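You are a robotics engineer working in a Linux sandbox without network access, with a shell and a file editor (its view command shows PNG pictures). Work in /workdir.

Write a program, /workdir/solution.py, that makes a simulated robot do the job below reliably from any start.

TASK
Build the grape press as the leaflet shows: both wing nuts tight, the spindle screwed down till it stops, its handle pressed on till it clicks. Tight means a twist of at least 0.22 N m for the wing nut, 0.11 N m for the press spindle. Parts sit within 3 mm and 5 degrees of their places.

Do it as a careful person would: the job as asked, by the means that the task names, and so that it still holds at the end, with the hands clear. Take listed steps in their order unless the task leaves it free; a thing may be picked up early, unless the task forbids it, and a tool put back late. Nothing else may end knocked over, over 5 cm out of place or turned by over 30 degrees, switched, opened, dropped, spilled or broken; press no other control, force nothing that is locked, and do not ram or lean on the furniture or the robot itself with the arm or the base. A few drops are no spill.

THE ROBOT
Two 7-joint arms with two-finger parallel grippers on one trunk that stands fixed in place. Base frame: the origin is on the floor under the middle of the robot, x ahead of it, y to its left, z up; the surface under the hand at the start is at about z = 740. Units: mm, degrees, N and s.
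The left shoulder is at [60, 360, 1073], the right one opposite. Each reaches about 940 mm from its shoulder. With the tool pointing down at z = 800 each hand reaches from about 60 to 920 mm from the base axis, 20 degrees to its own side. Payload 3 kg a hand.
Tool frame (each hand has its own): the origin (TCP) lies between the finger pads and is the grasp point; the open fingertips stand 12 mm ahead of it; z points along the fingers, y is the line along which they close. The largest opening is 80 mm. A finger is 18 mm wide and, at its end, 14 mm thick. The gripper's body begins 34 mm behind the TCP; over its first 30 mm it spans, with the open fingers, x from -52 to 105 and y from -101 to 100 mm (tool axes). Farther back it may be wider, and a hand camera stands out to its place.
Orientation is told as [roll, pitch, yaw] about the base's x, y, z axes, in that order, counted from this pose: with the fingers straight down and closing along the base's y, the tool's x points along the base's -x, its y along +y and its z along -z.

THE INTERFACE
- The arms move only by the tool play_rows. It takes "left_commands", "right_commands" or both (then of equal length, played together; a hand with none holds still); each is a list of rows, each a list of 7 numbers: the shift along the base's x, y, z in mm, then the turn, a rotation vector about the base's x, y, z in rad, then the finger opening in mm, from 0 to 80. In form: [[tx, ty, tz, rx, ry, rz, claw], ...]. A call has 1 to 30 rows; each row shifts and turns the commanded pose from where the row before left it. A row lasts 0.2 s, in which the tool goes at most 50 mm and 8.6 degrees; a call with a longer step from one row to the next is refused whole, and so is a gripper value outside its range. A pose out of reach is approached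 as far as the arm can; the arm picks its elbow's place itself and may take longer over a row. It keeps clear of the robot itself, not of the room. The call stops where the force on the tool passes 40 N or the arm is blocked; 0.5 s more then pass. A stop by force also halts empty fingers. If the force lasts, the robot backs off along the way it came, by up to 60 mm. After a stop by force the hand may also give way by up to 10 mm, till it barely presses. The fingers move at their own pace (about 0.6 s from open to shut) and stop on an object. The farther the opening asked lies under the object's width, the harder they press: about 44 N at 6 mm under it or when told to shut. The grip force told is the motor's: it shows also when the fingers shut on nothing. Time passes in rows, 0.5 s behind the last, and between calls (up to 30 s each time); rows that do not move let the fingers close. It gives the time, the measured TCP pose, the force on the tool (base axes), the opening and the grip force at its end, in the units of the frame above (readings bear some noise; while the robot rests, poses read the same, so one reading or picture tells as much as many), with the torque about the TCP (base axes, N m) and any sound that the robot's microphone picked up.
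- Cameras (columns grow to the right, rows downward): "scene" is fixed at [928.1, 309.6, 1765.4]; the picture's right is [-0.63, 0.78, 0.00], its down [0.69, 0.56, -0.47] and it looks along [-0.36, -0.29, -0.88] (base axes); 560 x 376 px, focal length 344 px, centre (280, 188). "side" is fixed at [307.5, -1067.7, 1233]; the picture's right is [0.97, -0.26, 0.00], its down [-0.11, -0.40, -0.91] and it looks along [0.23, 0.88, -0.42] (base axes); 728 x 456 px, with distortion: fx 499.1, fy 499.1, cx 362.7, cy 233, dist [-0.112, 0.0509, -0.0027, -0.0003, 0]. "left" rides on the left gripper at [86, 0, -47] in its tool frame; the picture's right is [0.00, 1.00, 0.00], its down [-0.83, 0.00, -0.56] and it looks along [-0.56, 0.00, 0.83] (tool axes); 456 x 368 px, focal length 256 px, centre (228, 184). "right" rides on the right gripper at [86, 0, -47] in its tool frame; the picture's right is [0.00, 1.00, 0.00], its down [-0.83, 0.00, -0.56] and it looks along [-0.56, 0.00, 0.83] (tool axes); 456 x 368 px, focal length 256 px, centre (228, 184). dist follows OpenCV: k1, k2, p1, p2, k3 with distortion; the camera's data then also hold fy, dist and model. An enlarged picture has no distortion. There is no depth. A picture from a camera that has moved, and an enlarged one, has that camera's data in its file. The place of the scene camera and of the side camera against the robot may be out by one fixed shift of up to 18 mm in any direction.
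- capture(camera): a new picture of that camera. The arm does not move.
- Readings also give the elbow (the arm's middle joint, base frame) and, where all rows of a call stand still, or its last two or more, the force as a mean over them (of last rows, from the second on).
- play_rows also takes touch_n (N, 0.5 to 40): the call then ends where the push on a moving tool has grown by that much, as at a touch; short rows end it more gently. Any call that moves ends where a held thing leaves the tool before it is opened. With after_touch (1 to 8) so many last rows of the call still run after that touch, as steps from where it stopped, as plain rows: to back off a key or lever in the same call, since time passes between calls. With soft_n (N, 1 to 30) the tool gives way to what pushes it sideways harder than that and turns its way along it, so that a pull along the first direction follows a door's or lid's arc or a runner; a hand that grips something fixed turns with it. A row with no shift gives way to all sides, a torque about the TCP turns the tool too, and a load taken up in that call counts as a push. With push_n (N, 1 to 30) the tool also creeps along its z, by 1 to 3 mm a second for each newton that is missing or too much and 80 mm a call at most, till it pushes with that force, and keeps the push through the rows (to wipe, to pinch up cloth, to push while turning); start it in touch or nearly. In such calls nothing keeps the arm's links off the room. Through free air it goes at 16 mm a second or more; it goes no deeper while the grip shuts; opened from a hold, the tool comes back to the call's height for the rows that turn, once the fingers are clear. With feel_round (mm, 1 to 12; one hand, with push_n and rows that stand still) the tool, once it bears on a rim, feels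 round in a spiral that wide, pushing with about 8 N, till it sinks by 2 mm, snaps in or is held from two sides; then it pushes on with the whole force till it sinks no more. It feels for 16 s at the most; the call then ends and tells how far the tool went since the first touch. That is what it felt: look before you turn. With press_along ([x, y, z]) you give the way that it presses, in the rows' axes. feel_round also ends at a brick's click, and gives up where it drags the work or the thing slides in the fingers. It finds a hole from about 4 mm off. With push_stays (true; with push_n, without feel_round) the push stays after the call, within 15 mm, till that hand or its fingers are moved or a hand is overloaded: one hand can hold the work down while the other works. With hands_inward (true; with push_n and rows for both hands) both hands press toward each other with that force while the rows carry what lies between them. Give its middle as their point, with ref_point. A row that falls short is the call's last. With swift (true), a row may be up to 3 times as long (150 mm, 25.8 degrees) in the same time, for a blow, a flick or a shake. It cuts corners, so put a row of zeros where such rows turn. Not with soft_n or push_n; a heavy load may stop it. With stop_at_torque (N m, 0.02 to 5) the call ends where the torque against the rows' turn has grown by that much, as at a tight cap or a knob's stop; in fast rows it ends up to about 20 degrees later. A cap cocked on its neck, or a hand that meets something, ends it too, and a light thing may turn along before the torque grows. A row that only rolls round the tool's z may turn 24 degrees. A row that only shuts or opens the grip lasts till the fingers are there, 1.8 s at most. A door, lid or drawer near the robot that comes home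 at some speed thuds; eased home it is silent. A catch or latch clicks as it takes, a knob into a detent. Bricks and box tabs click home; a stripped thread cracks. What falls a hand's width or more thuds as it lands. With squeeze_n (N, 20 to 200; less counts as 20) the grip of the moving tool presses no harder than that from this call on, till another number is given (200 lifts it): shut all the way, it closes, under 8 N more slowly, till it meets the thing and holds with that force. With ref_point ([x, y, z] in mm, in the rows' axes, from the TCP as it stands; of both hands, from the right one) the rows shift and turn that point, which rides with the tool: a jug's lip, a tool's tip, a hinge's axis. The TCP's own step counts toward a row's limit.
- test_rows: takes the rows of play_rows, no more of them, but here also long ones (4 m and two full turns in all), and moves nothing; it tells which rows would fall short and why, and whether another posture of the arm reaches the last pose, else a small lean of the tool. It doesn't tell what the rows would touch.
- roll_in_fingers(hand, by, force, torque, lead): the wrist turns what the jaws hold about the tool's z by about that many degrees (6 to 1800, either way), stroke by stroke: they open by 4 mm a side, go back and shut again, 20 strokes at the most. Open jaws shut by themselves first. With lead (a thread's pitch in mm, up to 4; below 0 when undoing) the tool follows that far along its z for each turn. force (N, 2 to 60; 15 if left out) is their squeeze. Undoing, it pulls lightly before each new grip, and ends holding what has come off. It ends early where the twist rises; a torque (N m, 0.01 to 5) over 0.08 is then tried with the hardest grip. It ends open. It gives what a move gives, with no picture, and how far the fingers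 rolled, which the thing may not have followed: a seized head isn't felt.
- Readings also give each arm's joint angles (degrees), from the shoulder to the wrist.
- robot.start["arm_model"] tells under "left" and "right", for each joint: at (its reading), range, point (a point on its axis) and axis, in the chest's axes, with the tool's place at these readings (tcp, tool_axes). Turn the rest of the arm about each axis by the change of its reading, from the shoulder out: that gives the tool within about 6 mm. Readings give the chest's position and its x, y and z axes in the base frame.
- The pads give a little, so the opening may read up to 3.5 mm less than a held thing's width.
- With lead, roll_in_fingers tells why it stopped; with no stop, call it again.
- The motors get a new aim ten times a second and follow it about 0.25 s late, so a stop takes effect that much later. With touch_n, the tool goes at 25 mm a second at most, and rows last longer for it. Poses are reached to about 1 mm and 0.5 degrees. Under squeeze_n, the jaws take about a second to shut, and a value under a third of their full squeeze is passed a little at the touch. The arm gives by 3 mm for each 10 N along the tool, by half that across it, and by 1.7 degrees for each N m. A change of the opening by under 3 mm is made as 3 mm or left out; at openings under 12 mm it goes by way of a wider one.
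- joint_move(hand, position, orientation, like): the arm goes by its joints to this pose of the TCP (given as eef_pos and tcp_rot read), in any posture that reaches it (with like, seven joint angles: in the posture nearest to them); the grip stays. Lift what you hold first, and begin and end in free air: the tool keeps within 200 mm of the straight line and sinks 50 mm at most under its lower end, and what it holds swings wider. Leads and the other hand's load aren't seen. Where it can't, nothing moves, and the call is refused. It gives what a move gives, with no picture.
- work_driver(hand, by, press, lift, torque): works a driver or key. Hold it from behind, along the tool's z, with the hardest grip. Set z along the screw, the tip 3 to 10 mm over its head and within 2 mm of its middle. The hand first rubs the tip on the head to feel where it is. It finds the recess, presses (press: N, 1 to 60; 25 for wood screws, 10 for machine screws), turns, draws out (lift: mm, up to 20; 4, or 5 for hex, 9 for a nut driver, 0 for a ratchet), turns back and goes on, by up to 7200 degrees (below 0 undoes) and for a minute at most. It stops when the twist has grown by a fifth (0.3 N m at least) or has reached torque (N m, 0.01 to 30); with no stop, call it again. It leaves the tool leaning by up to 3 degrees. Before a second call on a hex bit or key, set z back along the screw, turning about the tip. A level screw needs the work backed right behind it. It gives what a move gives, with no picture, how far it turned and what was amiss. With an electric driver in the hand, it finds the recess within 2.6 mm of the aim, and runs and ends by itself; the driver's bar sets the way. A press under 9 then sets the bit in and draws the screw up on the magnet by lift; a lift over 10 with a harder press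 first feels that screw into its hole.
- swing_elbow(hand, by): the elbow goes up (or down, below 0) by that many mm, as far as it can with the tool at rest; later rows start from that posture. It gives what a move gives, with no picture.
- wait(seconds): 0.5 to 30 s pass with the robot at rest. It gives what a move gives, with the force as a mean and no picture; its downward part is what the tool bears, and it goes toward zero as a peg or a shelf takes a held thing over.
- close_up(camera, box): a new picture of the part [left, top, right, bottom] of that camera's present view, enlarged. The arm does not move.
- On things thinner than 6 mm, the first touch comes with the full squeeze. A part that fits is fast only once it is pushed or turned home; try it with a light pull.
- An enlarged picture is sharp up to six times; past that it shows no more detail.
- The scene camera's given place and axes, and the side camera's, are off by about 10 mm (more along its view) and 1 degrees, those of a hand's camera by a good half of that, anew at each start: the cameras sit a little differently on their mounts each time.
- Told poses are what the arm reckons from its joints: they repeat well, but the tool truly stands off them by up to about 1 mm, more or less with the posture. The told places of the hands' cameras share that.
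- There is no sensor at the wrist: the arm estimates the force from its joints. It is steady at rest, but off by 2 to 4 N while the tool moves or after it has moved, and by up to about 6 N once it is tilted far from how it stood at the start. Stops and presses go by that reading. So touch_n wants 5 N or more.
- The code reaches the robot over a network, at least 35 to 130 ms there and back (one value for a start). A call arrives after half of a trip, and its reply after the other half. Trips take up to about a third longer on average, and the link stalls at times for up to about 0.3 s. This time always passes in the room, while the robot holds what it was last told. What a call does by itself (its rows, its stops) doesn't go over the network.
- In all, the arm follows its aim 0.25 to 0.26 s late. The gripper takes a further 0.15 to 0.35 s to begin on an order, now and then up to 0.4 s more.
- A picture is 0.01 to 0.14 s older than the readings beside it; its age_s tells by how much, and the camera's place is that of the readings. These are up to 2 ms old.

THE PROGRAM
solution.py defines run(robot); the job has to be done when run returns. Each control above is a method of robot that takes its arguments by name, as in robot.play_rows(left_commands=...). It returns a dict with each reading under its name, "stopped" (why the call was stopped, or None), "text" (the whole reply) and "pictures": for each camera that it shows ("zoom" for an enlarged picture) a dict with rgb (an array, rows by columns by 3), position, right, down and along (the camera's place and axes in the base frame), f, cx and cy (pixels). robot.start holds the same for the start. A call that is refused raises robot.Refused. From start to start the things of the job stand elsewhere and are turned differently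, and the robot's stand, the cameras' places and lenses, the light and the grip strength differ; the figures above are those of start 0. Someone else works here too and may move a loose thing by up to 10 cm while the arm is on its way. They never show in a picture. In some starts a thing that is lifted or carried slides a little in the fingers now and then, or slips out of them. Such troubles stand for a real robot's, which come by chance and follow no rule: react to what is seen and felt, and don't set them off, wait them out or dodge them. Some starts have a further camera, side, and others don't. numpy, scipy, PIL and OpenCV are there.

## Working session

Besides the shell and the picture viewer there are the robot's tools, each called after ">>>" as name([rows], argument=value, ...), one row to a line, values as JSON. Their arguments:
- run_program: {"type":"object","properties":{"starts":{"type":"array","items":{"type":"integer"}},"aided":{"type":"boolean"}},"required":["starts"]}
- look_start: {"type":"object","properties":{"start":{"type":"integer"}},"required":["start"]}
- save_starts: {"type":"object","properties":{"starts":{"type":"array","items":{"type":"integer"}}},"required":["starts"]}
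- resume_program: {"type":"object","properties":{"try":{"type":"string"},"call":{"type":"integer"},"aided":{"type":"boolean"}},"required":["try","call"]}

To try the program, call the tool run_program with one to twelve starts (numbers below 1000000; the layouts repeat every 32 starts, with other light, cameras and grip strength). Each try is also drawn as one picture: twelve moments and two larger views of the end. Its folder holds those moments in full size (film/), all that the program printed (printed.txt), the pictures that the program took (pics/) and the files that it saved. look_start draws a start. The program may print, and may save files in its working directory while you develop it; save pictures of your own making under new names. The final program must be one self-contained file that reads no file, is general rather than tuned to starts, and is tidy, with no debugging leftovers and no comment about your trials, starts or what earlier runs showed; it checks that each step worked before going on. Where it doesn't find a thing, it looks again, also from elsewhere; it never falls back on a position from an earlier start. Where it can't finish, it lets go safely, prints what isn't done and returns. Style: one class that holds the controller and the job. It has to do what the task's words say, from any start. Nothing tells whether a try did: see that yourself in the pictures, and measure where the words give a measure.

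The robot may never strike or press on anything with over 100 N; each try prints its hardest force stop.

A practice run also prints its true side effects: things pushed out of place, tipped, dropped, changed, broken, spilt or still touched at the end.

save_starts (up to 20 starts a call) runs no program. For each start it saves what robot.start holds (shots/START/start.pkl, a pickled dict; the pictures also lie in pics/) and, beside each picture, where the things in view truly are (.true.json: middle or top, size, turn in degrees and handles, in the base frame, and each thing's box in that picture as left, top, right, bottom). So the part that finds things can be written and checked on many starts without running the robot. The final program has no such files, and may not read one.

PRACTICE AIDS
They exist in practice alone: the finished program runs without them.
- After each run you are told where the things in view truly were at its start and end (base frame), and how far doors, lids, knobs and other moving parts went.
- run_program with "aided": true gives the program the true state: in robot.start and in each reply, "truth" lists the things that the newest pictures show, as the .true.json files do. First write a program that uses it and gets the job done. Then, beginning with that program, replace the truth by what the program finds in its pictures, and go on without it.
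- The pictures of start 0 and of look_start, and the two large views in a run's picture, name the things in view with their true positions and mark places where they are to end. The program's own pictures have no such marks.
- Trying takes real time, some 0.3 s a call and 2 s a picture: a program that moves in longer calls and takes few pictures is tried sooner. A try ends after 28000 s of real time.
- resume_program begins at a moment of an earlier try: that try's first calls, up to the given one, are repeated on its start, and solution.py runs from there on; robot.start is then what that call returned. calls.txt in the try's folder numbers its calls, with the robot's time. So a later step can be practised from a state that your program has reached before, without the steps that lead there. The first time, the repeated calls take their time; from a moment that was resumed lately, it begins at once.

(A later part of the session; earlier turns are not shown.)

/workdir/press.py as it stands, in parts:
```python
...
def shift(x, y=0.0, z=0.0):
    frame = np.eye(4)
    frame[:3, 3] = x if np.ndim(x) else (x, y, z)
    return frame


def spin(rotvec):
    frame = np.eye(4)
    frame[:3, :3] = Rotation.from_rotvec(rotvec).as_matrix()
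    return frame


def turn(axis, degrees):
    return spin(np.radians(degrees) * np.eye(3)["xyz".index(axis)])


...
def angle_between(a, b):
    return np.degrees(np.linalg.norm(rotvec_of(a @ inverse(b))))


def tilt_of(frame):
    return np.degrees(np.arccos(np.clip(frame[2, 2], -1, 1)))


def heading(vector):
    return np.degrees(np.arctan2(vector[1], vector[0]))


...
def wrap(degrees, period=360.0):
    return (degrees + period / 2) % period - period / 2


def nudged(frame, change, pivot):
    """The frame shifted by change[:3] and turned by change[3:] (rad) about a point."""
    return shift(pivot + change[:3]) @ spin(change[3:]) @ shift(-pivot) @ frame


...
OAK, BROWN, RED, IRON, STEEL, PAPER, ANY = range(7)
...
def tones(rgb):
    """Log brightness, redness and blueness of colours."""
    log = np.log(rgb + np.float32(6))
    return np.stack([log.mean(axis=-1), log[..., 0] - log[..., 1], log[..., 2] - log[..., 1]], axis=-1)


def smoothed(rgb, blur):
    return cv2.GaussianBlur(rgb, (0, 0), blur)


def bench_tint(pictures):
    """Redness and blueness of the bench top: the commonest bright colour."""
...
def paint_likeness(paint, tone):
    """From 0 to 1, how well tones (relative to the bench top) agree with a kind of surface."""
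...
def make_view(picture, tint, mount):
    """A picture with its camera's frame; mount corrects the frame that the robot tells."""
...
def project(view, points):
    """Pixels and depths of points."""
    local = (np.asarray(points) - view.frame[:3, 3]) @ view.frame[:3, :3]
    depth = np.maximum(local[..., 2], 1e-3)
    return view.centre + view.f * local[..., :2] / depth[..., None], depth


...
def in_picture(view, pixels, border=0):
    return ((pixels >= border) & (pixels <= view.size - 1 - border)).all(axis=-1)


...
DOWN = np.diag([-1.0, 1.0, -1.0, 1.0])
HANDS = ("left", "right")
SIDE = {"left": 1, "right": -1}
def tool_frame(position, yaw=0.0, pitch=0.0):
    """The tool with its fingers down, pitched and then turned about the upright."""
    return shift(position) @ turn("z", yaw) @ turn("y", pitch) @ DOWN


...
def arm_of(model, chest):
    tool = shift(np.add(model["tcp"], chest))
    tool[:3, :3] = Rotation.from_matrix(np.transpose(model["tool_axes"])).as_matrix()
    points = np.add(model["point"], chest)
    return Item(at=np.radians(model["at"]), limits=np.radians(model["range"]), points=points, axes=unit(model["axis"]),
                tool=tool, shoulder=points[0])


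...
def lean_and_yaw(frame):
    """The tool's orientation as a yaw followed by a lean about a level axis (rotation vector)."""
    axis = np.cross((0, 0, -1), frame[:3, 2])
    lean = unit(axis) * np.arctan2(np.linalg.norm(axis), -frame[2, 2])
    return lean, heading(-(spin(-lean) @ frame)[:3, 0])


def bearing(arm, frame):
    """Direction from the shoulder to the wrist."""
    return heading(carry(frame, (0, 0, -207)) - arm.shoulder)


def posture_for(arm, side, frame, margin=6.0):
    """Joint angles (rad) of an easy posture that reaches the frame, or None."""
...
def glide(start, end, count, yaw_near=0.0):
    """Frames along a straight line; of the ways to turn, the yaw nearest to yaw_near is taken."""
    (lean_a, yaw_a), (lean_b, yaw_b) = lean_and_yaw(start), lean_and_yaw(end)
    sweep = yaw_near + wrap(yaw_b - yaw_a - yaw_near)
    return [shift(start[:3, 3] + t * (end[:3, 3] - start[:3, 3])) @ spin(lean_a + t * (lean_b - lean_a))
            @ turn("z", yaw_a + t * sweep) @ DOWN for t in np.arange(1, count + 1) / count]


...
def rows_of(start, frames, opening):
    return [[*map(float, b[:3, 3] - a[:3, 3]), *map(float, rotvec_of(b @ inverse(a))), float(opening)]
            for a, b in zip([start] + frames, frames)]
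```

```bash
cd /workdir; cat src/c_vision.py src/e_arm.py
```

```text
# Pictures.  Colours are judged against the bench top, so that light and colour cast drop out.


def ramp(values, low, high):
    return np.clip((values - low) / (high - low), 0, 1)


def tones(rgb):
    """Log brightness, redness and blueness of colours."""
    log = np.log(rgb + np.float32(6))
    return np.stack([log.mean(axis=-1), log[..., 0] - log[..., 1], log[..., 2] - log[..., 1]], axis=-1)


def smoothed(rgb, blur):
    return cv2.GaussianBlur(rgb, (0, 0), blur)


def bench_tint(pictures):
    """Redness and blueness of the bench top: the commonest bright colour."""
    pixels = np.vstack([tones(smoothed(picture["rgb"], 1.5)[::3, ::3]).reshape(-1, 3) for picture in pictures])
    pixels = pixels[pixels[:, 0] > np.percentile(pixels[:, 0], 40), 1:]
    tint = np.median(pixels, axis=0)
    for width in (0.1, 0.06, 0.04, 0.04):
        tint = np.average(pixels, 0, np.exp(-((pixels - tint) ** 2).sum(axis=1) / width ** 2 / 2) + 1e-12)
    return tint.astype(np.float32)


def paint_likeness(paint, tone):
    """From 0 to 1, how well tones (relative to the bench top) agree with a kind of surface."""
    light, red, blue = tone[..., 0], tone[..., 1], tone[..., 2]
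    if paint == RED:
        return ramp(red + 0.3 * np.clip(blue, -0.3, 0.1), 0.36, 0.52)
    if paint == OAK:
        return ramp(red, 0.08, 0.18) * ramp(-blue, 0.08, 0.18) * ramp(-red, -0.7, -0.55)
    if paint == BROWN:
        return ramp(red, 0.12, 0.22) * ramp(blue, -0.28, -0.18) * ramp(-red, -0.7, -0.55) * ramp(-light, 0.1, 0.3)
    if paint == IRON:
        return ramp(-light, 0.6, 0.95) * ramp(-red, -0.22, -0.12)
    if paint == STEEL:
        return ramp(-red, -0.16, -0.08) * ramp(blue, -0.16, -0.08)
    if paint == PAPER:
        return ramp(blue - red, 0.04, 0.1) * ramp(light, -0.6, -0.4)
    return np.ones_like(light)


def make_view(picture, tint, mount):
    """A picture with its camera's frame; mount corrects the frame that the robot tells."""
    told = np.eye(4)
    told[:3] = np.column_stack([picture[key] for key in ("right", "down", "along", "position")])
    told[:3, :3] = Rotation.from_matrix(told[:3, :3]).as_matrix()
    rgb = np.ascontiguousarray(picture["rgb"], np.uint8)
    light = np.percentile(tones(rgb[::4, ::4])[..., 0], 70)
    return Item(rgb=rgb, told=told, frame=told @ mount, f=picture["f"], bench=np.float32([light, *tint]),
                centre=np.array([picture["cx"], picture["cy"]]) - 0.5, size=np.array(rgb.shape[1::-1]), screens=[])


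def project(view, points):
    """Pixels and depths of points."""
    local = (np.asarray(points) - view.frame[:3, 3]) @ view.frame[:3, :3]
    depth = np.maximum(local[..., 2], 1e-3)
    return view.centre + view.f * local[..., :2] / depth[..., None], depth


def on_level(view, pixels, z):
    """Where the rays through pixels meet the level z."""
    pixels = np.atleast_2d(pixels)
    rays = np.c_[(pixels - view.centre) / view.f, np.ones(len(pixels))] @ view.frame[:3, :3].T
    return view.frame[:3, 3] + rays * ((z - view.frame[2, 3]) / np.minimum(rays[:, 2:], -1e-3))


def in_picture(view, pixels, border=0):
    return ((pixels >= border) & (pixels <= view.size - 1 - border)).all(axis=-1)


def unhidden(view, points, things):
    """Which points none of the things, given as (shape, frame), hides from the camera."""
    free = np.ones(len(points), bool)
    eye = view.frame[:3, 3]
    rays = unit(points - eye)
    for body, frame in things:
        middle = carry(frame, body.middle) - eye
        near = free & (np.linalg.norm(np.cross(rays, middle), axis=1) < body.radius)
        if near.any():
            back = inverse(frame)
            free[near] = ~hidden_by(body, carry(back, points[near]), carry(back, eye))
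    return free


def visible_edges(view, body, frame, others, most):
    """The edge samples of a shape that a view shows, with their outward normals in the picture."""
    edges = body.edges
    sight = unit(carry(inverse(frame), view.frame[:3, 3]) - edges[:, :3])
    faces_a, faces_b = (edges[:, 6:9] * sight).sum(axis=1) > 0, (edges[:, 9:12] * sight).sum(axis=1) > 0
    rim = faces_a != faces_b
    points = carry(frame, edges[:, :3])
    pixels, depth = project(view, points)
    index = np.flatnonzero((rim | (faces_a & faces_b & (edges[:, 12] == 0))) & in_picture(view, pixels, 3))
    share = max(1.0, len(index) / most)
    index = index[np.arange(0, len(index) - 0.5, share).astype(int)]
    probes = points[index] + edges[index, 13:14] * frame[:3, 2]
    index = index[unhidden(view, probes, [(body, frame), *others, *view.screens])]
    points, pixels, depth, edges = points[index], pixels[index], depth[index], edges[index]
    along = project(view, points + 0.1 * edges[:, 3:6] @ frame[:3, :3].T)[0] - pixels
    outward = project(view, points + 0.1 * (edges[:, 6:9] + edges[:, 9:12]) @ frame[:3, :3].T)[0] - pixels
    normals = unit(along[:, ::-1] * (1, -1))
    normals *= np.where((normals * outward).sum(axis=1) < 0, -1, 1)[:, None]
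    scale = depth / view.f
    length = share * edges[:, 14] * np.minimum(np.linalg.norm(along, axis=1) * scale * 10, 1)
    return Item(points=points, pixels=pixels, normals=normals, scale=scale, rim=rim[index], paint=body.paint[index],
                length=length * np.where(rim[index], 1.0, 0.6))


def edge_candidates(view, seen, reach):
    """For each sample, the offsets (mm) and strengths of the four best edges along its normal."""
    reach_px = reach / np.median(seen.scale)
    blur = 0.9 if reach_px < 16 else 1.6 if reach_px < 40 else 3.0
    step = blur * 0.7
    steps = (np.arange(-int(reach_px / step) - 5, int(reach_px / step) + 6) * step).astype(np.float32)
    line = seen.pixels[:, None] + steps[None, :, None] * seen.normals[:, None]
    aside = seen.normals[:, None, ::-1] * (1.6 * blur, -1.6 * blur)
    picture = smoothed(view.rgb, blur)
    rgb = sum(cv2.remap(picture, (line + k * aside).astype(np.float32), None, cv2.INTER_LINEAR,
                        borderMode=cv2.BORDER_REPLICATE) / np.float32(3) for k in (-1, 0, 1))
    change = (rgb[:, 2:] - rgb[:, :-2]) * np.exp(-np.float32([view.bench[1], 0, view.bench[2]]))
    slope = np.sqrt(change.mean(axis=2) ** 2 + 6 * change.var(axis=2))
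    before, peak, after = slope[:, 2:-4], slope[:, 3:-3], slope[:, 4:-2]
    contrast = peak / (rgb[:, 4:-4].mean(axis=2) + 15)
    inner = tones(rgb[:, 1:-7]) - view.bench
    strength = np.where((peak > before) & (peak >= after), contrast ** 2 / (contrast ** 2 + 0.05 ** 2), 0)
    for paint in np.unique(seen.paint):
        strength[seen.paint == paint] *= paint_likeness(paint, inner[seen.paint == paint])
    offset = steps[4:-4] + step * np.clip((after - before) / (2 * (2 * peak - before - after) + 1e-9), -0.5, 0.5)
    best = np.argsort(-strength, axis=1)[:, :4]
    return np.take_along_axis(offset, best, 1) * seen.scale[:, None], np.take_along_axis(strength, best, 1)


def edge_evidence(views, body, frame, reach, others, pivot, most=500):
    """Edge candidates of all views, and how each sample's offset follows a change of the
    thing's frame (six columns) and of the camera's mount (six more)."""
    parts = []
    for view in views:
        seen = visible_edges(view, body, frame, others, most)
        if len(seen.points) < 3:
            continue
        local = carry(inverse(view.frame), seen.points)
        pull = np.c_[seen.normals, -(seen.normals * local[:, :2]).sum(axis=1) / local[:, 2]]
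        world = pull @ view.frame[:3, :3].T
        rates = np.c_[world, np.cross(seen.points - pivot, world), -pull, -np.cross(local, pull)]
        parts.append((*edge_candidates(view, seen, reach), rates, seen.length, seen.scale))
    if not parts:
        return None
    return Item(**dict(zip(("offsets", "strengths", "rates", "length", "scale"), map(np.concatenate, zip(*parts)))))


def agreement(evidence, moved, width):
    """Share of the edge length that has an edge of the picture close by."""
    widths = np.hypot(width, 0.6 * evidence.scale)[:, None]
    match = evidence.strengths * np.exp(-((evidence.offsets - moved[..., None]) / widths) ** 2 / 2)
    return match.max(axis=-1) @ evidence.length / evidence.length.sum()


def fit(views, body, frame, freedom, reach, others=(), pivot=None, mount_freedom=None):
    """Lays a shape's edges on the pictures' edges.  The rows of freedom are the motions that are
    allowed, each of its likely size.  Gives the frame, the agreement and the edge length seen."""
    pivot = carry(frame, body.middle) if pivot is None else pivot
    basis = np.c_[freedom, np.zeros((len(freedom), 6))]
    if mount_freedom is not None:
        basis = np.r_[basis, np.c_[np.zeros((6, 6)), np.diag(mount_freedom)]]
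    cameras = [view.frame for view in views]
    state, now, dice = np.zeros(len(basis)), frame, np.random.default_rng(0)
    stages = [reach * 0.5 ** k for k in range(6) if reach * 0.5 ** k > 1.6] + [1.4, 1.2]
    for stage, span in enumerate(stages):
        evidence = edge_evidence(views, body, now, span, others, pivot + state @ basis[:, :3])
        if evidence is None:
            return Item(frame=frame, score=0.0, length=0.0)
        rates = evidence.rates @ basis.T
        weight = evidence.length / 10 / (0.3 ** 2 + (0.5 * evidence.scale) ** 2)
        step = np.zeros(len(basis))
        if stage == 0 and span > 2.5:
            few = slice(None, None, len(rates) // 300 + 1)
            sample = Item(**{key: value[few] for key, value in vars(evidence).items()})
            for spread, width in ((1.0, 0.25 * span), (0.35, 0.15 * span)):
                trials = step + np.r_[np.zeros((1, len(basis))), spread * dice.normal(size=(400, len(basis)))]
                step = trials[np.argmax(agreement(sample, trials @ rates[few].T, width) - 0.004 * (trials ** 2).sum(axis=1))]
        for width in np.array([0.3, 0.25, 0.2, 0.2]) * span:
            misses = evidence.offsets - (rates @ step)[:, None]
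            match = evidence.strengths * np.exp(-(misses / np.hypot(width, 0.6 * evidence.scale)[:, None]) ** 2 / 2)
            match *= (weight / (match.sum(axis=1) + 0.25))[:, None]
            normal = rates.T @ (rates * match.sum(axis=1)[:, None]) + np.eye(len(basis))
            step = np.linalg.solve(normal, rates.T @ (match * evidence.offsets).sum(axis=1) - state)
        state = state + step
        change = state @ basis
        now = nudged(frame, change[:6], pivot)
        for view, camera in zip(views, cameras):
            view.frame = nudged(camera, np.r_[camera[:3, :3] @ change[6:9], camera[:3, :3] @ change[9:]], camera[:3, 3])
    return Item(frame=now, score=agreement(evidence, rates @ step, 0.5), length=evidence.length.sum())


def freedom(slide, lift, swivel, lean, axes=np.eye(4)):
    """Likely motions along x and y, along z, about z and about x and y of the axes (mm, degrees)."""
    sizes = np.r_[np.broadcast_to(slide, 2), lift, np.radians(np.broadcast_to(lean, 2)), np.radians(swivel)]
    return (np.kron(np.eye(2), axes[:3, :3].T) * sizes[:, None])[sizes > 0]


# The hand and the arm.

DOWN = np.diag([-1.0, 1.0, -1.0, 1.0])
HANDS = ("left", "right")
SIDE = {"left": 1, "right": -1}


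def tool_frame(position, yaw=0.0, pitch=0.0):
    """The tool with its fingers down, pitched and then turned about the upright."""
    return shift(position) @ turn("z", yaw) @ turn("y", pitch) @ DOWN


def hand_boxes(opening):
    """The hand as boxes in the tool's frame: lowest and highest corner of each."""
    half = opening / 2
    finger = [((-9, half, -7), (9, half + 14.5, 11.8)), ((-10, half + 2, -16), (10, half + 20, -7)),
              ((-11, half + 2, -35), (11, half + 26.5, -16))]
    other = [((low[0], -high[1], low[2]), (high[0], -low[1], high[2])) for low, high in finger]
    body = [((-20, -101, -64), (20, 101, -34)), ((-32, -104, -130), (32, 104, -64)), ((-52, -16, -84), (-20, 16, -44)),
            ((73, -14, -85), (110, 14, -48)), ((30, -7, -100), (73, 7, -68)), ((-52, -92, -160), (62, 92, -108)),
            ((-65, -65, -270), (65, 65, -160))]
    return np.array(finger + other + body, float)


def finger_shapes():
    """What one finger hides from the hand's camera, for each side, with the jaws shut."""
    pad = [(x, y, z) for x in (-9.5, 9.5) for y in (0.3, 15) for z in (-7, 11.5)]
    root = [(x, y, z) for x in (-11, 11) for y, z in ((3, -7), (15, -7), (10, -35), (27, -35), (27, -24))]
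    return {side: shape(*[solid(np.multiply(part, (1, side, 1)), ANY, drawn=False) for part in (pad, root)], spacing=20)
            for side in (-1, 1)}


FINGERS = finger_shapes()


def box_distance(points, boxes):
    """Distance of the nearest point to each box; below zero inside it."""
    beyond = np.abs(points[:, None] - boxes.mean(axis=1)) - (boxes[:, 1] - boxes[:, 0]) / 2
    return (np.linalg.norm(np.maximum(beyond, 0), axis=2) + np.minimum(beyond.max(axis=2), 0)).min(axis=0, initial=999)


def box_corners(boxes):
    choice = np.array([(i, j, k) for i in (0, 1) for j in (0, 1) for k in (0, 1)])
    return boxes[:, choice, np.arange(3)]


def arm_of(model, chest):
    tool = shift(np.add(model["tcp"], chest))
    tool[:3, :3] = Rotation.from_matrix(np.transpose(model["tool_axes"])).as_matrix()
    points = np.add(model["point"], chest)
    return Item(at=np.radians(model["at"]), limits=np.radians(model["range"]), points=points, axes=unit(model["axis"]),
                tool=tool, shoulder=points[0])


def arm_pose(arm, joints):
    """The tool's frame at these joint angles (rad), and its Jacobian in units of 300 mm and rad."""
    turns = Rotation.from_rotvec(arm.axes * (joints - arm.at)[:, None]).as_matrix()
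    rotation, offset, axes, points = np.eye(3), np.zeros(3), [], []
    for point, axis, step in zip(arm.points, arm.axes, turns):
        axes.append(rotation @ axis)
        points.append(rotation @ point + offset)
        rotation = rotation @ step
        offset = points[-1] - rotation @ point
    frame = shift(rotation @ arm.tool[:3, 3] + offset)
    frame[:3, :3] = rotation @ arm.tool[:3, :3]
    return frame, np.r_[np.cross(axes, frame[:3, 3] - points).T / 300, np.transpose(axes)]


def lean_and_yaw(frame):
    """The tool's orientation as a yaw followed by a lean about a level axis (rotation vector)."""
    axis = np.cross((0, 0, -1), frame[:3, 2])
    lean = unit(axis) * np.arctan2(np.linalg.norm(axis), -frame[2, 2])
    return lean, heading(-(spin(-lean) @ frame)[:3, 0])


def bearing(arm, frame):
    """Direction from the shoulder to the wrist."""
    return heading(carry(frame, (0, 0, -207)) - arm.shoulder)


def posture_for(arm, side, frame, margin=6.0):
    """Joint angles (rad) of an easy posture that reaches the frame, or None."""
    if np.linalg.norm(carry(frame, (0, 0, -207)) - arm.shoulder) > 810:
        return None
    toward = bearing(arm, frame)
    roll = wrap(side * (lean_and_yaw(frame)[1] - toward) + 45) - 45
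    joints = np.radians([-side * toward, 20, 0, 110, 0, 50, roll])
    low, high = arm.limits[:, 0] + np.radians(margin), arm.limits[:, 1] - np.radians(margin)
    low[3] = np.radians(31)
    for _ in range(40):
        joints = np.clip(joints, low, high)
        now, jacobian = arm_pose(arm, joints)
        miss = np.r_[(frame[:3, 3] - now[:3, 3]) / 300, rotvec_of(frame @ inverse(now))]
        if np.abs(miss).max() < 0.002:
            return joints
        step = jacobian.T @ np.linalg.solve(jacobian @ jacobian.T + 0.001 * np.eye(6), miss)
        joints = joints + step / max(1, np.abs(step).max() / 0.4)
    return None


def glide(start, end, count, yaw_near=0.0):
    """Frames along a straight line; of the ways to turn, the yaw nearest to yaw_near is taken."""
    (lean_a, yaw_a), (lean_b, yaw_b) = lean_and_yaw(start), lean_and_yaw(end)
    sweep = yaw_near + wrap(yaw_b - yaw_a - yaw_near)
    return [shift(start[:3, 3] + t * (end[:3, 3] - start[:3, 3])) @ spin(lean_a + t * (lean_b - lean_a))
            @ turn("z", yaw_a + t * sweep) @ DOWN for t in np.arange(1, count + 1) / count]


def line(start, end, stride, yaw_near=0.0, angle=8.0):
    """Frames along a straight line, at most a stride and an angle apart."""
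    (lean_a, yaw_a), (lean_b, yaw_b) = lean_and_yaw(start), lean_and_yaw(end)
    sweep = np.hypot(yaw_near + wrap(yaw_b - yaw_a - yaw_near), np.degrees(np.linalg.norm(lean_b - lean_a)))
    count = max(np.linalg.norm(end[:3, 3] - start[:3, 3]) / stride, sweep / angle, 1)
    frames = glide(start, end, int(np.ceil(count)), yaw_near)
    widest = max(angle_between(a, b) for a, b in zip([start] + frames, frames))
    return frames if widest <= angle else glide(start, end, int(np.ceil(len(frames) * widest / angle * 1.03)), yaw_near)


def rows_of(start, frames, opening):
    return [[*map(float, b[:3, 3] - a[:3, 3]), *map(float, rotvec_of(b @ inverse(a))), float(opening)]
            for a, b in zip([start] + frames, frames)]
```

```bash
cd /workdir; cat dev.py lib.py solution.py tools_mont.py tmp/load7.py
```

```text
"""development helpers: builds press.py from src/, overlays, ortho pictures"""
import glob,os,sys,pickle,importlib
import numpy as np,cv2
def build(out='/workdir/press.py'):
    s=''.join(open(f).read() for f in sorted(glob.glob('/workdir/src/*.py')))
    if not os.path.exists(out) or open(out).read()!=s: open(out,'w').write(s)
    return s
build()
sys.path.insert(0,'/workdir')
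import press as P
from tools_mont import mont
def overlay(view,things,others=(),scale=2,color=(0,255,0),img=None):
    im=cv2.resize(view.rgb[...,::-1],None,fx=scale,fy=scale,interpolation=cv2.INTER_CUBIC) if img is None else img
    for body,frame in things:
        s=P.visible_edges(view,body,frame,others,3000)
        for p,r in zip(s.pixels,s.rim):
            cv2.circle(im,tuple(np.round(((p+.5)*scale-.5)*8).astype(int).tolist()),6,color if r else (255,255,0),-1,cv2.LINE_AA,3)
    return im
def ortho(view,frame,half,res=0.25,grid=10):
    """picture on the xy plane of frame; x right, y up"""
    hx,hy=np.broadcast_to(half,2)
    X,Y=np.meshgrid(np.arange(-hx,hx+res/2,res),np.arange(hy,-hy-res/2,-res))
    uv,_=P.project(view,P.carry(frame,np.dstack([X,Y,0*X])))
    im=cv2.remap(view.rgb[...,::-1],uv.astype(np.float32),None,cv2.INTER_CUBIC).copy()
    o=im.copy()
    for x in np.arange(-(hx//grid)*grid,hx+1,grid):
        c=int(round((x+hx)/res)); cv2.line(o,(c,0),(c,im.shape[0]),(255,255,0),1); cv2.putText(im,str(int(x)),(c+2,12),0,.35,(0,255,255),1)
    for y in np.arange(-(hy//grid)*grid,hy+1,grid):
        c=int(round((hy-y)/res)); cv2.line(o,(0,c),(im.shape[1],c),(255,255,0),1); cv2.putText(im,str(int(y)),(2,c-2),0,.35,(0,255,255),1)
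    return cv2.addWeighted(im,.75,o,.25,0)
def show(T):
    return '(%.1f %.1f %.1f y%.1f t%.1f)'%(*T[:3,3],P.heading(T[:3,0]) if P.tilt_of(T)<45 else P.heading(T[:3,2]),P.tilt_of(T))
import numpy as np, cv2, pickle
from scipy.spatial.transform import Rotation as Rot
R0=np.diag([-1.,1,-1])
def rot_of(rpy): return Rot.from_euler('xyz',rpy,degrees=True).as_matrix()@R0
def rpy_of(R): return Rot.from_matrix(R@R0.T).as_euler('xyz',degrees=True)
def down(yaw,pitch=0,roll=0): return rot_of([roll,pitch,yaw])
def proj(p,P):
    P=np.asarray(P,float)-p['position']
    z=P@p['along']
    return np.stack([p['cx']+p['f']*(P@p['right'])/z,p['cy']+p['f']*(P@p['down'])/z],-1)
def ray(p,uv):
    uv=np.asarray(uv,float)
    return np.asarray(p['along'])+((uv[...,0:1]-p['cx'])/p['f'])*np.asarray(p['right'])+((uv[...,1:2]-p['cy'])/p['f'])*np.asarray(p['down'])
def onz(p,uv,z):
    d=ray(p,uv); return p['position']+d*((z-p['position'][2])/d[...,2:3])
CAM=np.array([86.,0,-47])
class Dev:
    def __init__(s,robot):
        s.r=robot; s.st=dict(robot.start); s.open={h:80. for h in('left','right')}
    def up(s,r):
        s.st.update(r); return r
    def pose(s,h): return np.array(s.st[h+'_eef_pos'],float),rot_of(s.st[h+'_tcp_rot'])
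    def go(s,h,p=None,R=None,claw=None,step=40,ang=8,hold=0,**kw):
        p0,Rc=s.pose(h)
        p=p0 if p is None else np.array(p,float); R=Rc if R is None else R
        if claw is not None: s.open[h]=claw
        rv=Rot.from_matrix(R@Rc.T).as_rotvec()
        n=int(max(1,np.ceil(np.linalg.norm(p-p0)/step),np.ceil(np.degrees(np.linalg.norm(rv))/ang)))
        rows=[[*((p-p0)/n),*(rv/n),s.open[h]]]*n+[[0]*6+[s.open[h]]]*hold
        rows=[[float(x) for x in r] for r in rows]
        for i in range(0,len(rows),30):
            r=s.up(s.r.play_rows(**{h+'_commands':rows[i:i+30]},**kw))
            if r['stopped']: print('stopped',r['stopped']); break
        return r
    def cam_at(s,h,target,R,dist):
        a=R@np.array([-.562,0,.827])
        return s.go(h,np.array(target)-a*dist-R@CAM,R)
    def zoom(s,h,P,half):
        p=s.r.capture(camera=h)['pictures'][h] if not hasattr(s,'pic') or s.pic is None else s.pic
        u,v=proj(p,P); d=(np.array(P)-p['position'])@p['along']; w=half*p['f']/d
        return s.r.close_up(camera=h,box=[float(u-w*1.24),float(v-w),float(u+w*1.24),float(v+w)])['pictures']['zoom']
import sys; sys.path.insert(0,'/workdir')
from lib import *
import time
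def run(robot):
    d=Dev(robot); out=[]
    def shot(h,P,half,tag):
        d.go(h,hold=2)
        p=robot.capture(camera=h)['pictures'][h]
        for Pk,hk in zip(P,half):
            u,v=proj(p,Pk); dd=(np.array(Pk)-p['position'])@p['along']; w=hk*p['f']/dd
            box=[max(0,float(u-w*1.24)),max(0,float(v-w)),min(456,float(u+w*1.24)),min(368,float(v+w))]
            z=robot.close_up(camera=h,box=box)['pictures']['zoom']
            out.append(dict(z,hand=h,tag=tag,tcp=d.pose(h),q=d.st[h+'_joint angles']))
        out.append(dict(p,hand=h,tag=tag+'_full',tcp=d.pose(h),q=d.st[h+'_joint angles']))
    B=[515,75,810]
    d.go('right',[400,-550,1120])
    for h in('left','right'):
        ys=(-100,-50,0,50,100,150) if h=='left' else (100,50,0,-50,-100,-150)
        d.go(h,[450,75,1100],down(0))
        if h=='left': d.go(h,R=down(-50))
        for k,yaw in enumerate((-200,-150,-90,-30,20,70) if h=='left' else (110,60,0,-50,-110,-160)):
            if k==0: d.go(h,R=down(yaw/2))
            for pit,dist in ((0,330),(-12,400)) if k%2 else ((15,310),):
                d.cam_at(h,B,down(yaw,pit),dist); print(h,yaw,pit,np.round(d.pose(h)[0]),d.st[h+'_tcp_rot'],d.st[h+'_joint angles'])
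                shot(h,[B,[515,75,795],[515,171,910],[515,-21,910]],[125,70,50,50],'base')
        d.go(h,[450,75,1100],down(-30))
        if h=='left':
            for P,half,tag in (([615,340,787],60,'stave'),([680,246,781],55,'ram'),([507,234,758],25,'sleeve'),([480,400,760],120,'rack'),([361,91,787],60,'stave')):
                for yaw,pit in ((-80,-15),(0,-10),(60,-15)):
                    d.cam_at(h,P,down(yaw,pit),400); shot(h,[P],[half],tag)
            d.go(h,[400,550,1120],down(0))
        else:
            for P,half,tag in (([674,-89,748],85,'hoop'),([682,-359,751],50,'spindle'),([640,-310,755],50,'stand'),([501,-93,750],22,'nut'),([410,-168,752],110,'beam'),([385,-370,750],60,'handle')):
                for yaw,pit in ((-70,-15),(0,0),(70,-15),(20,25)):
                    d.cam_at(h,P,down(yaw,pit),410 if pit<0 else 350); shot(h,[P],[half],tag)
    pickle.dump(out,open('/workdir/tmp/calib7.pkl','wb'))
import cv2,numpy as np,sys
def mont(files,out,cols,scale=1.0,labels=None):
    ims=[cv2.imread(f) if isinstance(f,str) else f for f in files]
    ims=[cv2.resize(i,None,fx=scale,fy=scale,interpolation=cv2.INTER_AREA if scale<1 else cv2.INTER_CUBIC) for i in ims]
    h=max(i.shape[0] for i in ims);w=max(i.shape[1] for i in ims)
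    rows=(len(ims)+cols-1)//cols
    M=np.zeros((rows*h,cols*w,3),np.uint8)
    for k,i in enumerate(ims):
        r,c=divmod(k,cols); M[r*h:r*h+i.shape[0],c*w:c*w+i.shape[1]]=i
        if labels: cv2.putText(M,str(labels[k]),(c*w+3,r*h+14),0,0.5,(0,255,255),1)
    cv2.imwrite(out,M)
if __name__=='__main__':
    mont(sys.argv[4:],sys.argv[1],int(sys.argv[2]),float(sys.argv[3]),[f.split('/')[-1][:12] for f in sys.argv[4:]])
import sys; sys.path.insert(0,'/workdir')
from dev import *
from press import *
D=pickle.load(open('/workdir/tmp/calib7.pkl','rb'))
MT={h:pickle.load(open(f'/workdir/tmp/mount7_{h}.pkl','rb')) for h in('left','right')}
def views(tag,h=None):
    out=[]
    for d in D:
        if d['tag']==tag and h in(None,d['hand']):
            v=make_view(d,*MT[d['hand']]); v.hand=d['hand']; out.append(v)
    return out
def facing(v,p):
    """upright plane through p that faces the view"""
    return shift(p)@turn('z',heading(np.array(p)-v.frame[:3,3])-90)@turn('x',90)
```

View /workdir/start0/pics/000_scene.png

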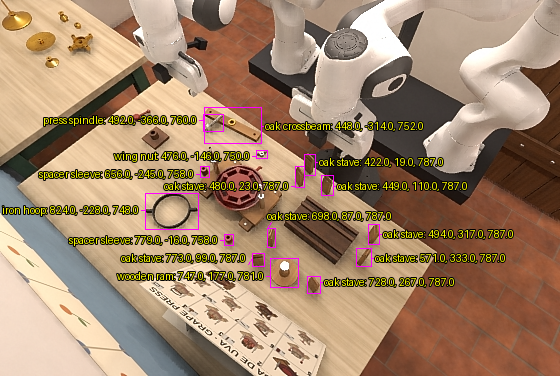

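```bash
cd /workdir; ls runs/004_start7 runs/004_start7/pics runs/005_start7/pics runs/006_start7/pics | head -80; ls shots/7 shots/7/pics; python -c "
import pickle
s=pickle.load(open('shots/7/start.pkl','rb'))
print(s.keys()); print(s['arm_model']['left']); print({k:(v.keys()) for k,v in s['pictures'].items()})
"; cat shots/7/pics/000_scene.true.json | head -c 1500
```

```text
runs/004_start7:
calls.txt
film
film.png
pics
printed.txt
solution.py

runs/004_start7/pics:
000_left.json
000_left.png
000_right.json
000_right.png
000_scene.json
000_scene.png
000_side.json
000_side.png
001_zoom.json
001_zoom.png
002_zoom.json
002_zoom.png
003_zoom.json
003_zoom.png
004_zoom.json
004_zoom.png
005_zoom.json
005_zoom.png
006_zoom.json
006_zoom.png
007_zoom.json
007_zoom.png
008_zoom.json
008_zoom.png

runs/005_start7/pics:
000_left.json
000_left.png
000_right.json
000_right.png
000_scene.json
000_scene.png
000_side.json
000_side.png
002_left.json
002_left.png
003_zoom.json
003_zoom.png
004_zoom.json
004_zoom.png
005_zoom.json
005_zoom.png
006_zoom.json
006_zoom.png
007_zoom.json
007_zoom.png
008_zoom.json
008_zoom.png
009_zoom.json
009_zoom.png
010_zoom.json
010_zoom.png
011_zoom.json
011_zoom.png
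012_zoom.json
012_zoom.png
013_zoom.json
013_zoom.png
014_zoom.json
014_zoom.png

runs/006_start7/pics:
000_left.json
000_left.png
000_right.json
000_right.png
000_scene.json
000_scene.png
000_side.json
000_side.png
002_zoom.json
shots/7:
pics
start.pkl

shots/7/pics:
000_left.json
000_left.png
000_left.true.json
000_right.json
000_right.png
000_right.true.json
000_scene.json
000_scene.png
000_scene.true.json
000_side.json
000_side.png
000_side.true.json
dict_keys(['stopped', 'text', 'clock', 'left_eef_pos', 'left_tcp_rot', 'left_force', 'left_ft_torque', 'left_finger_gap', 'left_grip_force', 'left_joint angles', 'left_elbow', 'right_eef_pos', 'right_tcp_rot', 'right_force', 'right_ft_torque', 'right_finger_gap', 'right_grip_force', 'right_joint angles', 'right_elbow', 'chest position', 'chest axes', 'pictures', 'arm_model'])
{'at': [-0.54, -10.49, 3.37, 118.66, 0.66, 71.85, 2.57], 'range': [[-164.0, 164.0], [-99.0, 99.0], [-164.0, 164.0], [6.0, 174.0], [-164.0, 164.0], [-33.0, 179.0], [-209.0, 119.0]], 'point': [[60.0, 360.0, 0.0], [60.0, 360.0, 0.0], [2.5, 359.5, 310.7], [83.5, 355.4, 325.7], [473.6, 336.9, 284.2], [473.6, 336.9, 284.2], [561.5, 332.9, 177.2]], 'axis': [[0.0, 0.0, -1.0], [-0.0094, 1.0, 0.0], [0.182, 0.0017, -0.9833], [0.0484, 0.9988, 0.0107], [-0.9491, 0.0427, 0.3121], [0.0448, 0.999, -0.0003], [0.0007, 0.0002, 1.0]], 'slides': [False, False, False, False, False, False, False], 'tcp': [561.4, 332.9, 77.2], 'tool_axes': [[-1.0, -0.0001, 0.0007], [-0.0001, 1.0, -0.0002], [-0.0007, -0.0002, -1.0]]}
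{'scene': dict_keys(['position', 'right', 'down', 'along', 'f', 'cx', 'cy', 'age_s', 'rgb']), 'right': dict_keys(['position', 'right', 'down', 'along', 'f', 'cx', 'cy', 'age_s', 'rgb']), 'left': dict_keys(['position', 'right', 'down', 'along', 'f', 'cx', 'cy', 'age_s', 'rgb']), 'side': dict_keys(['position', 'right', 'down', 'along', 'f', 'cx', 'cy', 'fy', 'dist', 'model', 'age_s', 'rgb'])}
{"time_s": 0.0, "things": [{"name": "oak stave", "centre": [615.0, 340.0, 787.0], "size": [30.0, 14.0, 95.0], "yaw": 154.0, "tilt": 0, "foot_top_z": [740.0, 835.0], "box": [206, 217, 223, 256]}, {"name": "oak stave", "centre": [686.0, 163.0, 747.0], "size": [30.0, 14.0, 95.0], "yaw": -86.0, "tilt": 90, "foot_top_z": [740.0, 754.0], "box": [211, 188, 244, 205]}, {"name": "oak stave", "centre": [361.0, 91.0, 787.0], "size": [30.0, 14.0, 95.0], "yaw": 12.0, "tilt": 0, "foot_top_z": [740.0, 835.0], "box": [347, 182, 363, 214]}, {"name": "oak stave", "centre": [341.0, 171.0, 787.0], "size": [30.0, 14.0, 95.0], "yaw": -69.0, "tilt": 0, "foot_top_z": [740.0, 835.0], "box": [349, 202, 360, 240]}, {"name": "oak stave", "centre": [581.0, 504.0, 787.0], "size": [30.0, 14.0, 95.0], "yaw": -31.0, "tilt": 0, "foot_top_z": [740.0, 835.0], "box": [178, 276, 197, 318]}, {"name": "oak stave", "centre": [617.0, 431.0, 787.0], "size": [30.0, 14.0, 95.0], "yaw": 121.0, "tilt": 0, "foot_top_z": [740.0, 835.0], "box": [186, 244, 198, 285]}, {"name": "oak stave", "centre": [352.0, 316.0, 787.0], "size": [30.0, 14.0, 95.0], "yaw": -85.0, "tilt": 0, "foot_top_z": [740.0, 835.0], "box": [324, 243, 337, 284]}, {"name": "oak stave", "centre": [413.0, 530.0, 787.0], "size": [30.0, 14.0, 95.0], "yaw": -28.0, "tilt": 0, "foot_top_z": [740.0, 835.0], "box": [252, 317, 270, 361]}, {"name": "wooden ram", "centre": [680.0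, 246.0, 781.0], "size": [82.0, 82.0, 82.0], "yaw": -4.0, "tilt": 0, "foot_top_z": [740.0, 
```

```bash
cd /workdir; cat > tmp/reach.py <<'E'
import sys; sys.path.insert(0,'/workdir')
from dev import *
from press import *
import time
s=pickle.load(open('shots/7/start.pkl','rb'))
arm=arm_of(s['arm_model']['left'],s['chest position'])
t=time.time();n=0
for z in (760,850,1020):
  print('z',z)
  for name,R in [('p%d'%p,tool_frame((0,0,0),0,p)) for p in (45,30,0,-30,-45,-60)]+[('side%d'%p,tool_frame((0,0,0),-90,p)) for p in (45,-45)]+[('roll45',turn('x',45)@DOWN),('y180p45',tool_frame((0,0,0),180,45)),('y180p-45',tool_frame((0,0,0),180,-45))]:
    row=''
    for r in range(160,960,20):
        q=posture_for(arm,1,shift(60+r,360,z)@R); n+=1
        row+='#' if q is not None else '.'
    print('%9s'%name,row)
print(' '*10+''.join('%-5d'%r for r in range(160,960,100)),(time.time()-t)/n)
E
OMP_NUM_THREADS=1 python tmp/reach.py; cat runs/008_start7/calls.txt | head -20
```

```text
z 760
      p45 ########################................
      p30 ...########################.............
       p0 ........########################........
     p-30 ...................#################....
     p-45 ............................#########...
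     p-60 ..................................###...
   side45 ...############################.........
  side-45 ...############################.........
   roll45 ...############################.........
  y180p45 ............................#########...
 y180p-45 ########################................
z 850
      p45 .#######################................
      p30 ...########################.............
       p0 .........########################.......
     p-30 ..............#######################...
     p-45 ..........................############..
     p-60 .................................#####..
   side45 .....###########################........
  side-45 .....###########################........
   roll45 .....###########################........
  y180p45 ..........................############..
 y180p-45 .#######################................
z 1020
      p45 #######################.................
      p30 ##########################..............
       p0 .......#########################........
     p-30 .............########################...
     p-45 ...............########################.
     p-60 ............................############
   side45 ....############################........
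  side-45 ....############################........
   roll45 ....############################........
  y180p45 ...............########################.
 y180p-45 #######################.................
          160  260  360  460  560  660  760  860   0.002883233626683553
1 3.6 s play_rows
2 5.8 s play_rows
3 7.8 s play_rows
4 9.8 s play_rows
5 13.0 s play_rows
6 14.2 s play_rows
7 14.3 s capture
8 14.4 s close_up
9 14.5 s close_up
10 14.6 s close_up
11 14.7 s close_up
12 16.7 s play_rows
13 18.0 s play_rows
14 18.1 s capture
15 18.2 s close_up
16 18.3 s close_up
17 18.4 s close_up
18 18.5 s close_up
19 19.7 s play_rows
20 20.9 s play_rows
```

```bash
cd /workdir; df -h /workdir | tail -1; du -sh runs/*; ls runs/008_start7/pics | head -20; cat runs/008_start7/pics/001*.json runs/008_start7/pics/002*.json | head -c 1200; ls runs/008_start7; cat tmp/cal1.py | head -60
```

```text
/dev/vda        252G  1.7G   80G   3% /
1.3M	runs/002_start1
8.6M	runs/004_start7
9.0M	runs/005_start7
19M	runs/006_start7
19M	runs/007_start7
48M	runs/008_start7
000_left.json
000_left.png
000_right.json
000_right.png
000_scene.json
000_scene.png
000_side.json
000_side.png
009_left.json
009_left.png
010_zoom.json
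010_zoom.png
011_zoom.json
011_zoom.png
012_zoom.json
012_zoom.png
013_zoom.json
013_zoom.png
016_left.json
016_left.png
calls.txt
film
film.png
pics
printed.txt
solution.py
import sys; sys.path.insert(0,'/workdir')
from dev import *
from press import *
D=pickle.load(open('/workdir/tmp/calib7.pkl','rb'))
# self-calibration from feature matches on full pictures
from scipy.optimize import least_squares
for h in('left','right'):
    pics=[d for d in D if d['hand']==h and d['tag'].endswith('_full')]
    tint=bench_tint(pics); print(h,tint,len(pics))
    V=[make_view(d,tint,np.eye(4)) for d in D if d['hand']==h and (d['tag']=='base' or d['tag'].endswith('_full'))]
    sift=cv2.SIFT_create(contrastThreshold=0.02); F=[sift.detectAndCompute(cv2.cvtColor(v.rgb,cv2.COLOR_RGB2GRAY),None) for v in V]
    M=[]
    for i in range(len(V)):
        for j in range(i):
            if np.linalg.norm(V[i].frame[:3,3]-V[j].frame[:3,3])<60: continue
            if len(F[i][0])<5 or len(F[j][0])<5: continue
            for m,n in cv2.BFMatcher().knnMatch(F[i][1],F[j][1],k=2):
                if m.distance<.6*n.distance:
                    a=np.r_[(np.array(F[i][0][m.queryIdx].pt)-.25-V[i].centre)/V[i].f,1]; b=np.r_[(np.array(F[j][0][m.trainIdx].pt)-.25-V[j].centre)/V[j].f,1]
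                    M.append((i,j,*a,*b))
    M=np.array(M); I,J=M[:,0].astype(int),M[:,1].astype(int); T=np.array([v.told for v in V])
    def res(x):
        C=T@nudged(np.eye(4),x*[1,1,1,.002,.002,.002],np.zeros(3))
        a=np.einsum('nij,nj->ni',C[I,:3,:3],M[:,2:5]); b=np.einsum('nij,nj->ni',C[J,:3,:3],M[:,5:8])
        return (unit(np.cross(a,b))*(C[I,:3,3]-C[J,:3,3])).sum(1)
    x=np.zeros(6)
    for s in(3,1,.5): x=least_squares(res,x,loss='cauchy',f_scale=s).x
    print(len(M),(abs(res(x))<1).sum(),np.round(x[:3],2),np.round(np.degrees(x[3:]*.002),2))
    pickle.dump((tint,nudged(np.eye(4),x*[1,1,1,.002,.002,.002],np.zeros(3))),open(f'/workdir/tmp/mount7_{h}.pkl','wb'))cat: 'runs/008_start7/pics/001*.json': No such file or directory
cat: 'runs/008_start7/pics/002*.json': No such file or directory
```

```bash
cd /workdir; python - <<'E'
s=open('src/e_arm.py').read()
i=s.index('def glide('); j=s.index('def rows_of(')
s=s[:i]+'''def path(start, end, stride, yaw_near=0.0, arm=None):
    """Frames from start to end, at most a stride and 8 degrees apart: in a straight line, or on an arc
    round an arm's shoulder.  Of the ways to turn, the change of yaw nearest to yaw_near is taken."""
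    centre, sweep = (arm.shoulder, wrap(bearing(arm, end) - bearing(arm, start))) if arm else (np.zeros(3), 0.0)
    end = nudged(end, np.radians([0, 0, 0, 0, 0, -sweep]), centre)
    (lean_a, yaw_a), (lean_b, yaw_b) = lean_and_yaw(start), lean_and_yaw(end)
    yaw = yaw_near + wrap(yaw_b - yaw_a - yaw_near)

    def frame_at(t):
        frame = tool_frame((0, 0, 0), yaw_a + t * yaw)
        frame = shift(start[:3, 3] + t * (end[:3, 3] - start[:3, 3])) @ spin(lean_a + t * (lean_b - lean_a)) @ frame
        return nudged(frame, np.radians([0, 0, 0, 0, 0, t * sweep]), centre)

    samples = [frame_at(t) for t in np.linspace(0, 1, 9)]
    pace = max(max(gap_between(a, b) / stride, angle_between(a, b) / 8) for a, b in zip(samples, samples[1:]))
    count = max(1, int(np.ceil(8 * pace)))
    return [frame_at(k / count) for k in range(1, count + 1)]


'''+s[j:]
s=s.replace('''def hand_boxes(opening):''','''def tool_for_camera(position, yaw, pitch):
    """The tool's frame that puts its camera at a place."""
    return tool_frame(position, yaw, pitch) @ shift(-CAMERA)


def tool_for_sight(target, distance, yaw, pitch):
    """The tool's frame whose camera looks at a point from a distance."""
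    return tool_frame(target, yaw, pitch) @ shift(-CAMERA - distance * SIGHT)


def hand_boxes(opening):''')
s=s.replace('''SIDE = {"left": 1, "right": -1}
''','''SIDE = {"left": 1, "right": -1}
CAMERA, SIGHT = np.array([86.0, 0, -47]), np.array([-0.56, 0, 0.83])
''')
open('src/e_arm.py','w').write(s)
s=open('src/a_geom.py').read()
s=s.replace('''def tilt_of(frame):''','''def gap_between(a, b):
    return np.linalg.norm(a[:3, 3] - b[:3, 3])


def tilt_of(frame):''')
open('src/a_geom.py','w').write(s)
E
cat > src/g_robot.py <<'E'


# Camera stops of the survey for the left hand, as (x, y, yaw); the right hand takes their mirror image.
SURVEY = [(320, 640, -60), (320, 430, 0), (560, 600, -10), (730, 560, -90), (640, 470, -180), (590, 330, 0),
          (720, 220, -90), (640, 130, -180), (580, 50, 0), (720, 40, 60), (330, 90, 70), (320, 110, 0), (300, 260, -90)]


class PressBuilder:
    """Builds the grape press with the robot's two hands, one at work at a time."""

    def __init__(self, robot):
        self.robot = robot
        self.reading = dict(robot.start)
        self.arms = {hand: arm_of(robot.start["arm_model"][hand], robot.start["chest position"]) for hand in HANDS}
        self.opening = {hand: 80.0 for hand in HANDS}
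        self.mount = {hand: np.eye(4) for hand in HANDS}
        self.tint = {hand: bench_tint([robot.start["pictures"][hand]]) for hand in HANDS}

    # Moving.

    def call(self, control, **arguments):
        reply = getattr(self.robot, control)(**arguments)
        self.reading.update(reply)
        return reply

    def pose(self, hand):
        rotation = Rotation.from_euler("xyz", self.reading[hand + "_tcp_rot"], degrees=True)
        return shift(self.reading[hand + "_eef_pos"]) @ spin(rotation.as_rotvec()) @ DOWN

    def joints(self, hand):
        return np.array(self.reading[hand + "_joint angles"])

    def play(self, hand, frames, rest=0, **options):
        """Moves the tool through the frames.  Tells why it was stopped, or None."""
        rows = rows_of(self.pose(hand), frames, self.opening[hand]) + [[0.0] * 6 + [self.opening[hand]]] * rest
        for first in range(0, len(rows), 30):
            stopped = self.call("play_rows", **{hand + "_commands": rows[first:first + 30]}, **options)["stopped"]
            if stopped:
                return stopped
        return None

    def posture(self, hand, frame):
        return posture_for(self.arms[hand], SIDE[hand], frame)

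    def swing(self, hand, start, goal):
        """The way round the shoulder on which the wrist stays within its range."""
        posture = self.posture(hand, goal)
        roll = 0.0 if posture is None else np.degrees(posture[6]) - self.joints(hand)[6]
        return path(start, goal, 45, SIDE[hand] * roll, self.arms[hand])

    def travel(self, hand, goal, rest=0):
        return self.play(hand, self.swing(hand, self.pose(hand), goal), rest)

    def park(self, hand):
        self.travel(hand, tool_frame((250, 680 * SIDE[hand], 1130), 0))

    # Looking.

    def view_of(self, hand, picture):
        view = make_view(picture, self.tint[hand], self.mount[hand])
        view.hand, view.tool, view.gap = hand, self.pose(hand), self.reading[hand + "_finger_gap"]
        return view

    def snap(self, hand):
        return self.view_of(hand, self.call("capture", camera=hand)["pictures"][hand])

    def enlarge(self, hand, box):
        return self.view_of(hand, self.call("close_up", camera=hand, box=[float(v) for v in box])["pictures"]["zoom"])

    def tiles(self, hand):
        return [self.enlarge(hand, (left, top, left + 228, top + 184)) for left in (0, 228) for top in (0, 184)]
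E
cat > solution.py <<'E'
import sys,os,time; sys.path.insert(0,'/workdir')
os.environ['OMP_NUM_THREADS']='1'
from press import *
import pickle
def run(robot):
    t0=time.time()
    j=PressBuilder(robot); S={'start':{k:v for k,v in robot.start.items() if k!='pictures'},'stops':[],'calib':[]}
    n=int(os.getcwd().split('start')[-1].split('/')[0])
    def note(h,goal):
        print(h,np.round(goal[:3,3]),'miss %.1f %.1f'%(gap_between(goal,j.pose(h)),angle_between(goal,j.pose(h))),j.joints(h),j.reading['clock'],file=log)
    log=open('log.txt','w')
    j.park('right')
    for h in HANDS:
        s=SIDE[h]; V=[]
        for x,y,yaw in SURVEY:
            goal=tool_for_camera((x,s*y,1135),s*yaw,14)
            r=j.travel(h,goal,2); note(h,goal)
            if r: print('stopped',r)
            V.append([j.snap(h)]+j.tiles(h))
        S['stops']+=V
        if h=='left':
            X,Y=np.meshgrid(np.arange(300,800,4.),np.arange(-250,350,4.)); Pt=np.dstack([X,Y,0*X+797]); tot=0*X; cnt=0*X+.5
            tint=bench_tint([dict(rgb=v[0].rgb) for v in V])
            for v in V:
                v=v[0]; uv,_=project(v,Pt); ok=in_picture(v,uv)
                red=paint_likeness(RED,tones(smoothed(v.rgb,1))-np.r_[v.bench[0],tint]).astype(np.float32)
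                tot+=ok*cv2.remap(red,uv.astype(np.float32),None,1); cnt+=ok
            k=np.hypot(*np.mgrid[-19:20,-19:20])<19
            sc=cv2.filter2D(tot/cnt,-1,k/k.sum()); i=np.argmax(sc); B=Pt.reshape(-1,3)[i]; print('base',B,sc.max())
        az=s*heading(B-j.arms[h].shoulder)
        for yaw,pitch,dist in ((90,10,330),(25,25,290),(-45,0,340),(-115,25,290),(-180,5,330)):
            goal=tool_for_sight(B,dist,s*(az+yaw),pitch)
            goal[2,3]=max(goal[2,3],1000)
            r=j.travel(h,goal,3); note(h,goal)
            if r: print('stopped',r)
            S['calib'].append([j.snap(h),j.enlarge(h,(114,92,342,276))])
        j.travel(h,shift(0,0,1080-j.pose(h)[2,3])@j.pose(h))
        j.park(h)
    os.makedirs('/workdir/data',exist_ok=True)
    pickle.dump(S,open(f'/workdir/data/survey{n}.pkl','wb'))
    print('clock',j.reading['clock'],'real',time.time()-t0,time.strftime('%T'))
E
python -c "import dev"
```

```text
(no output)
```

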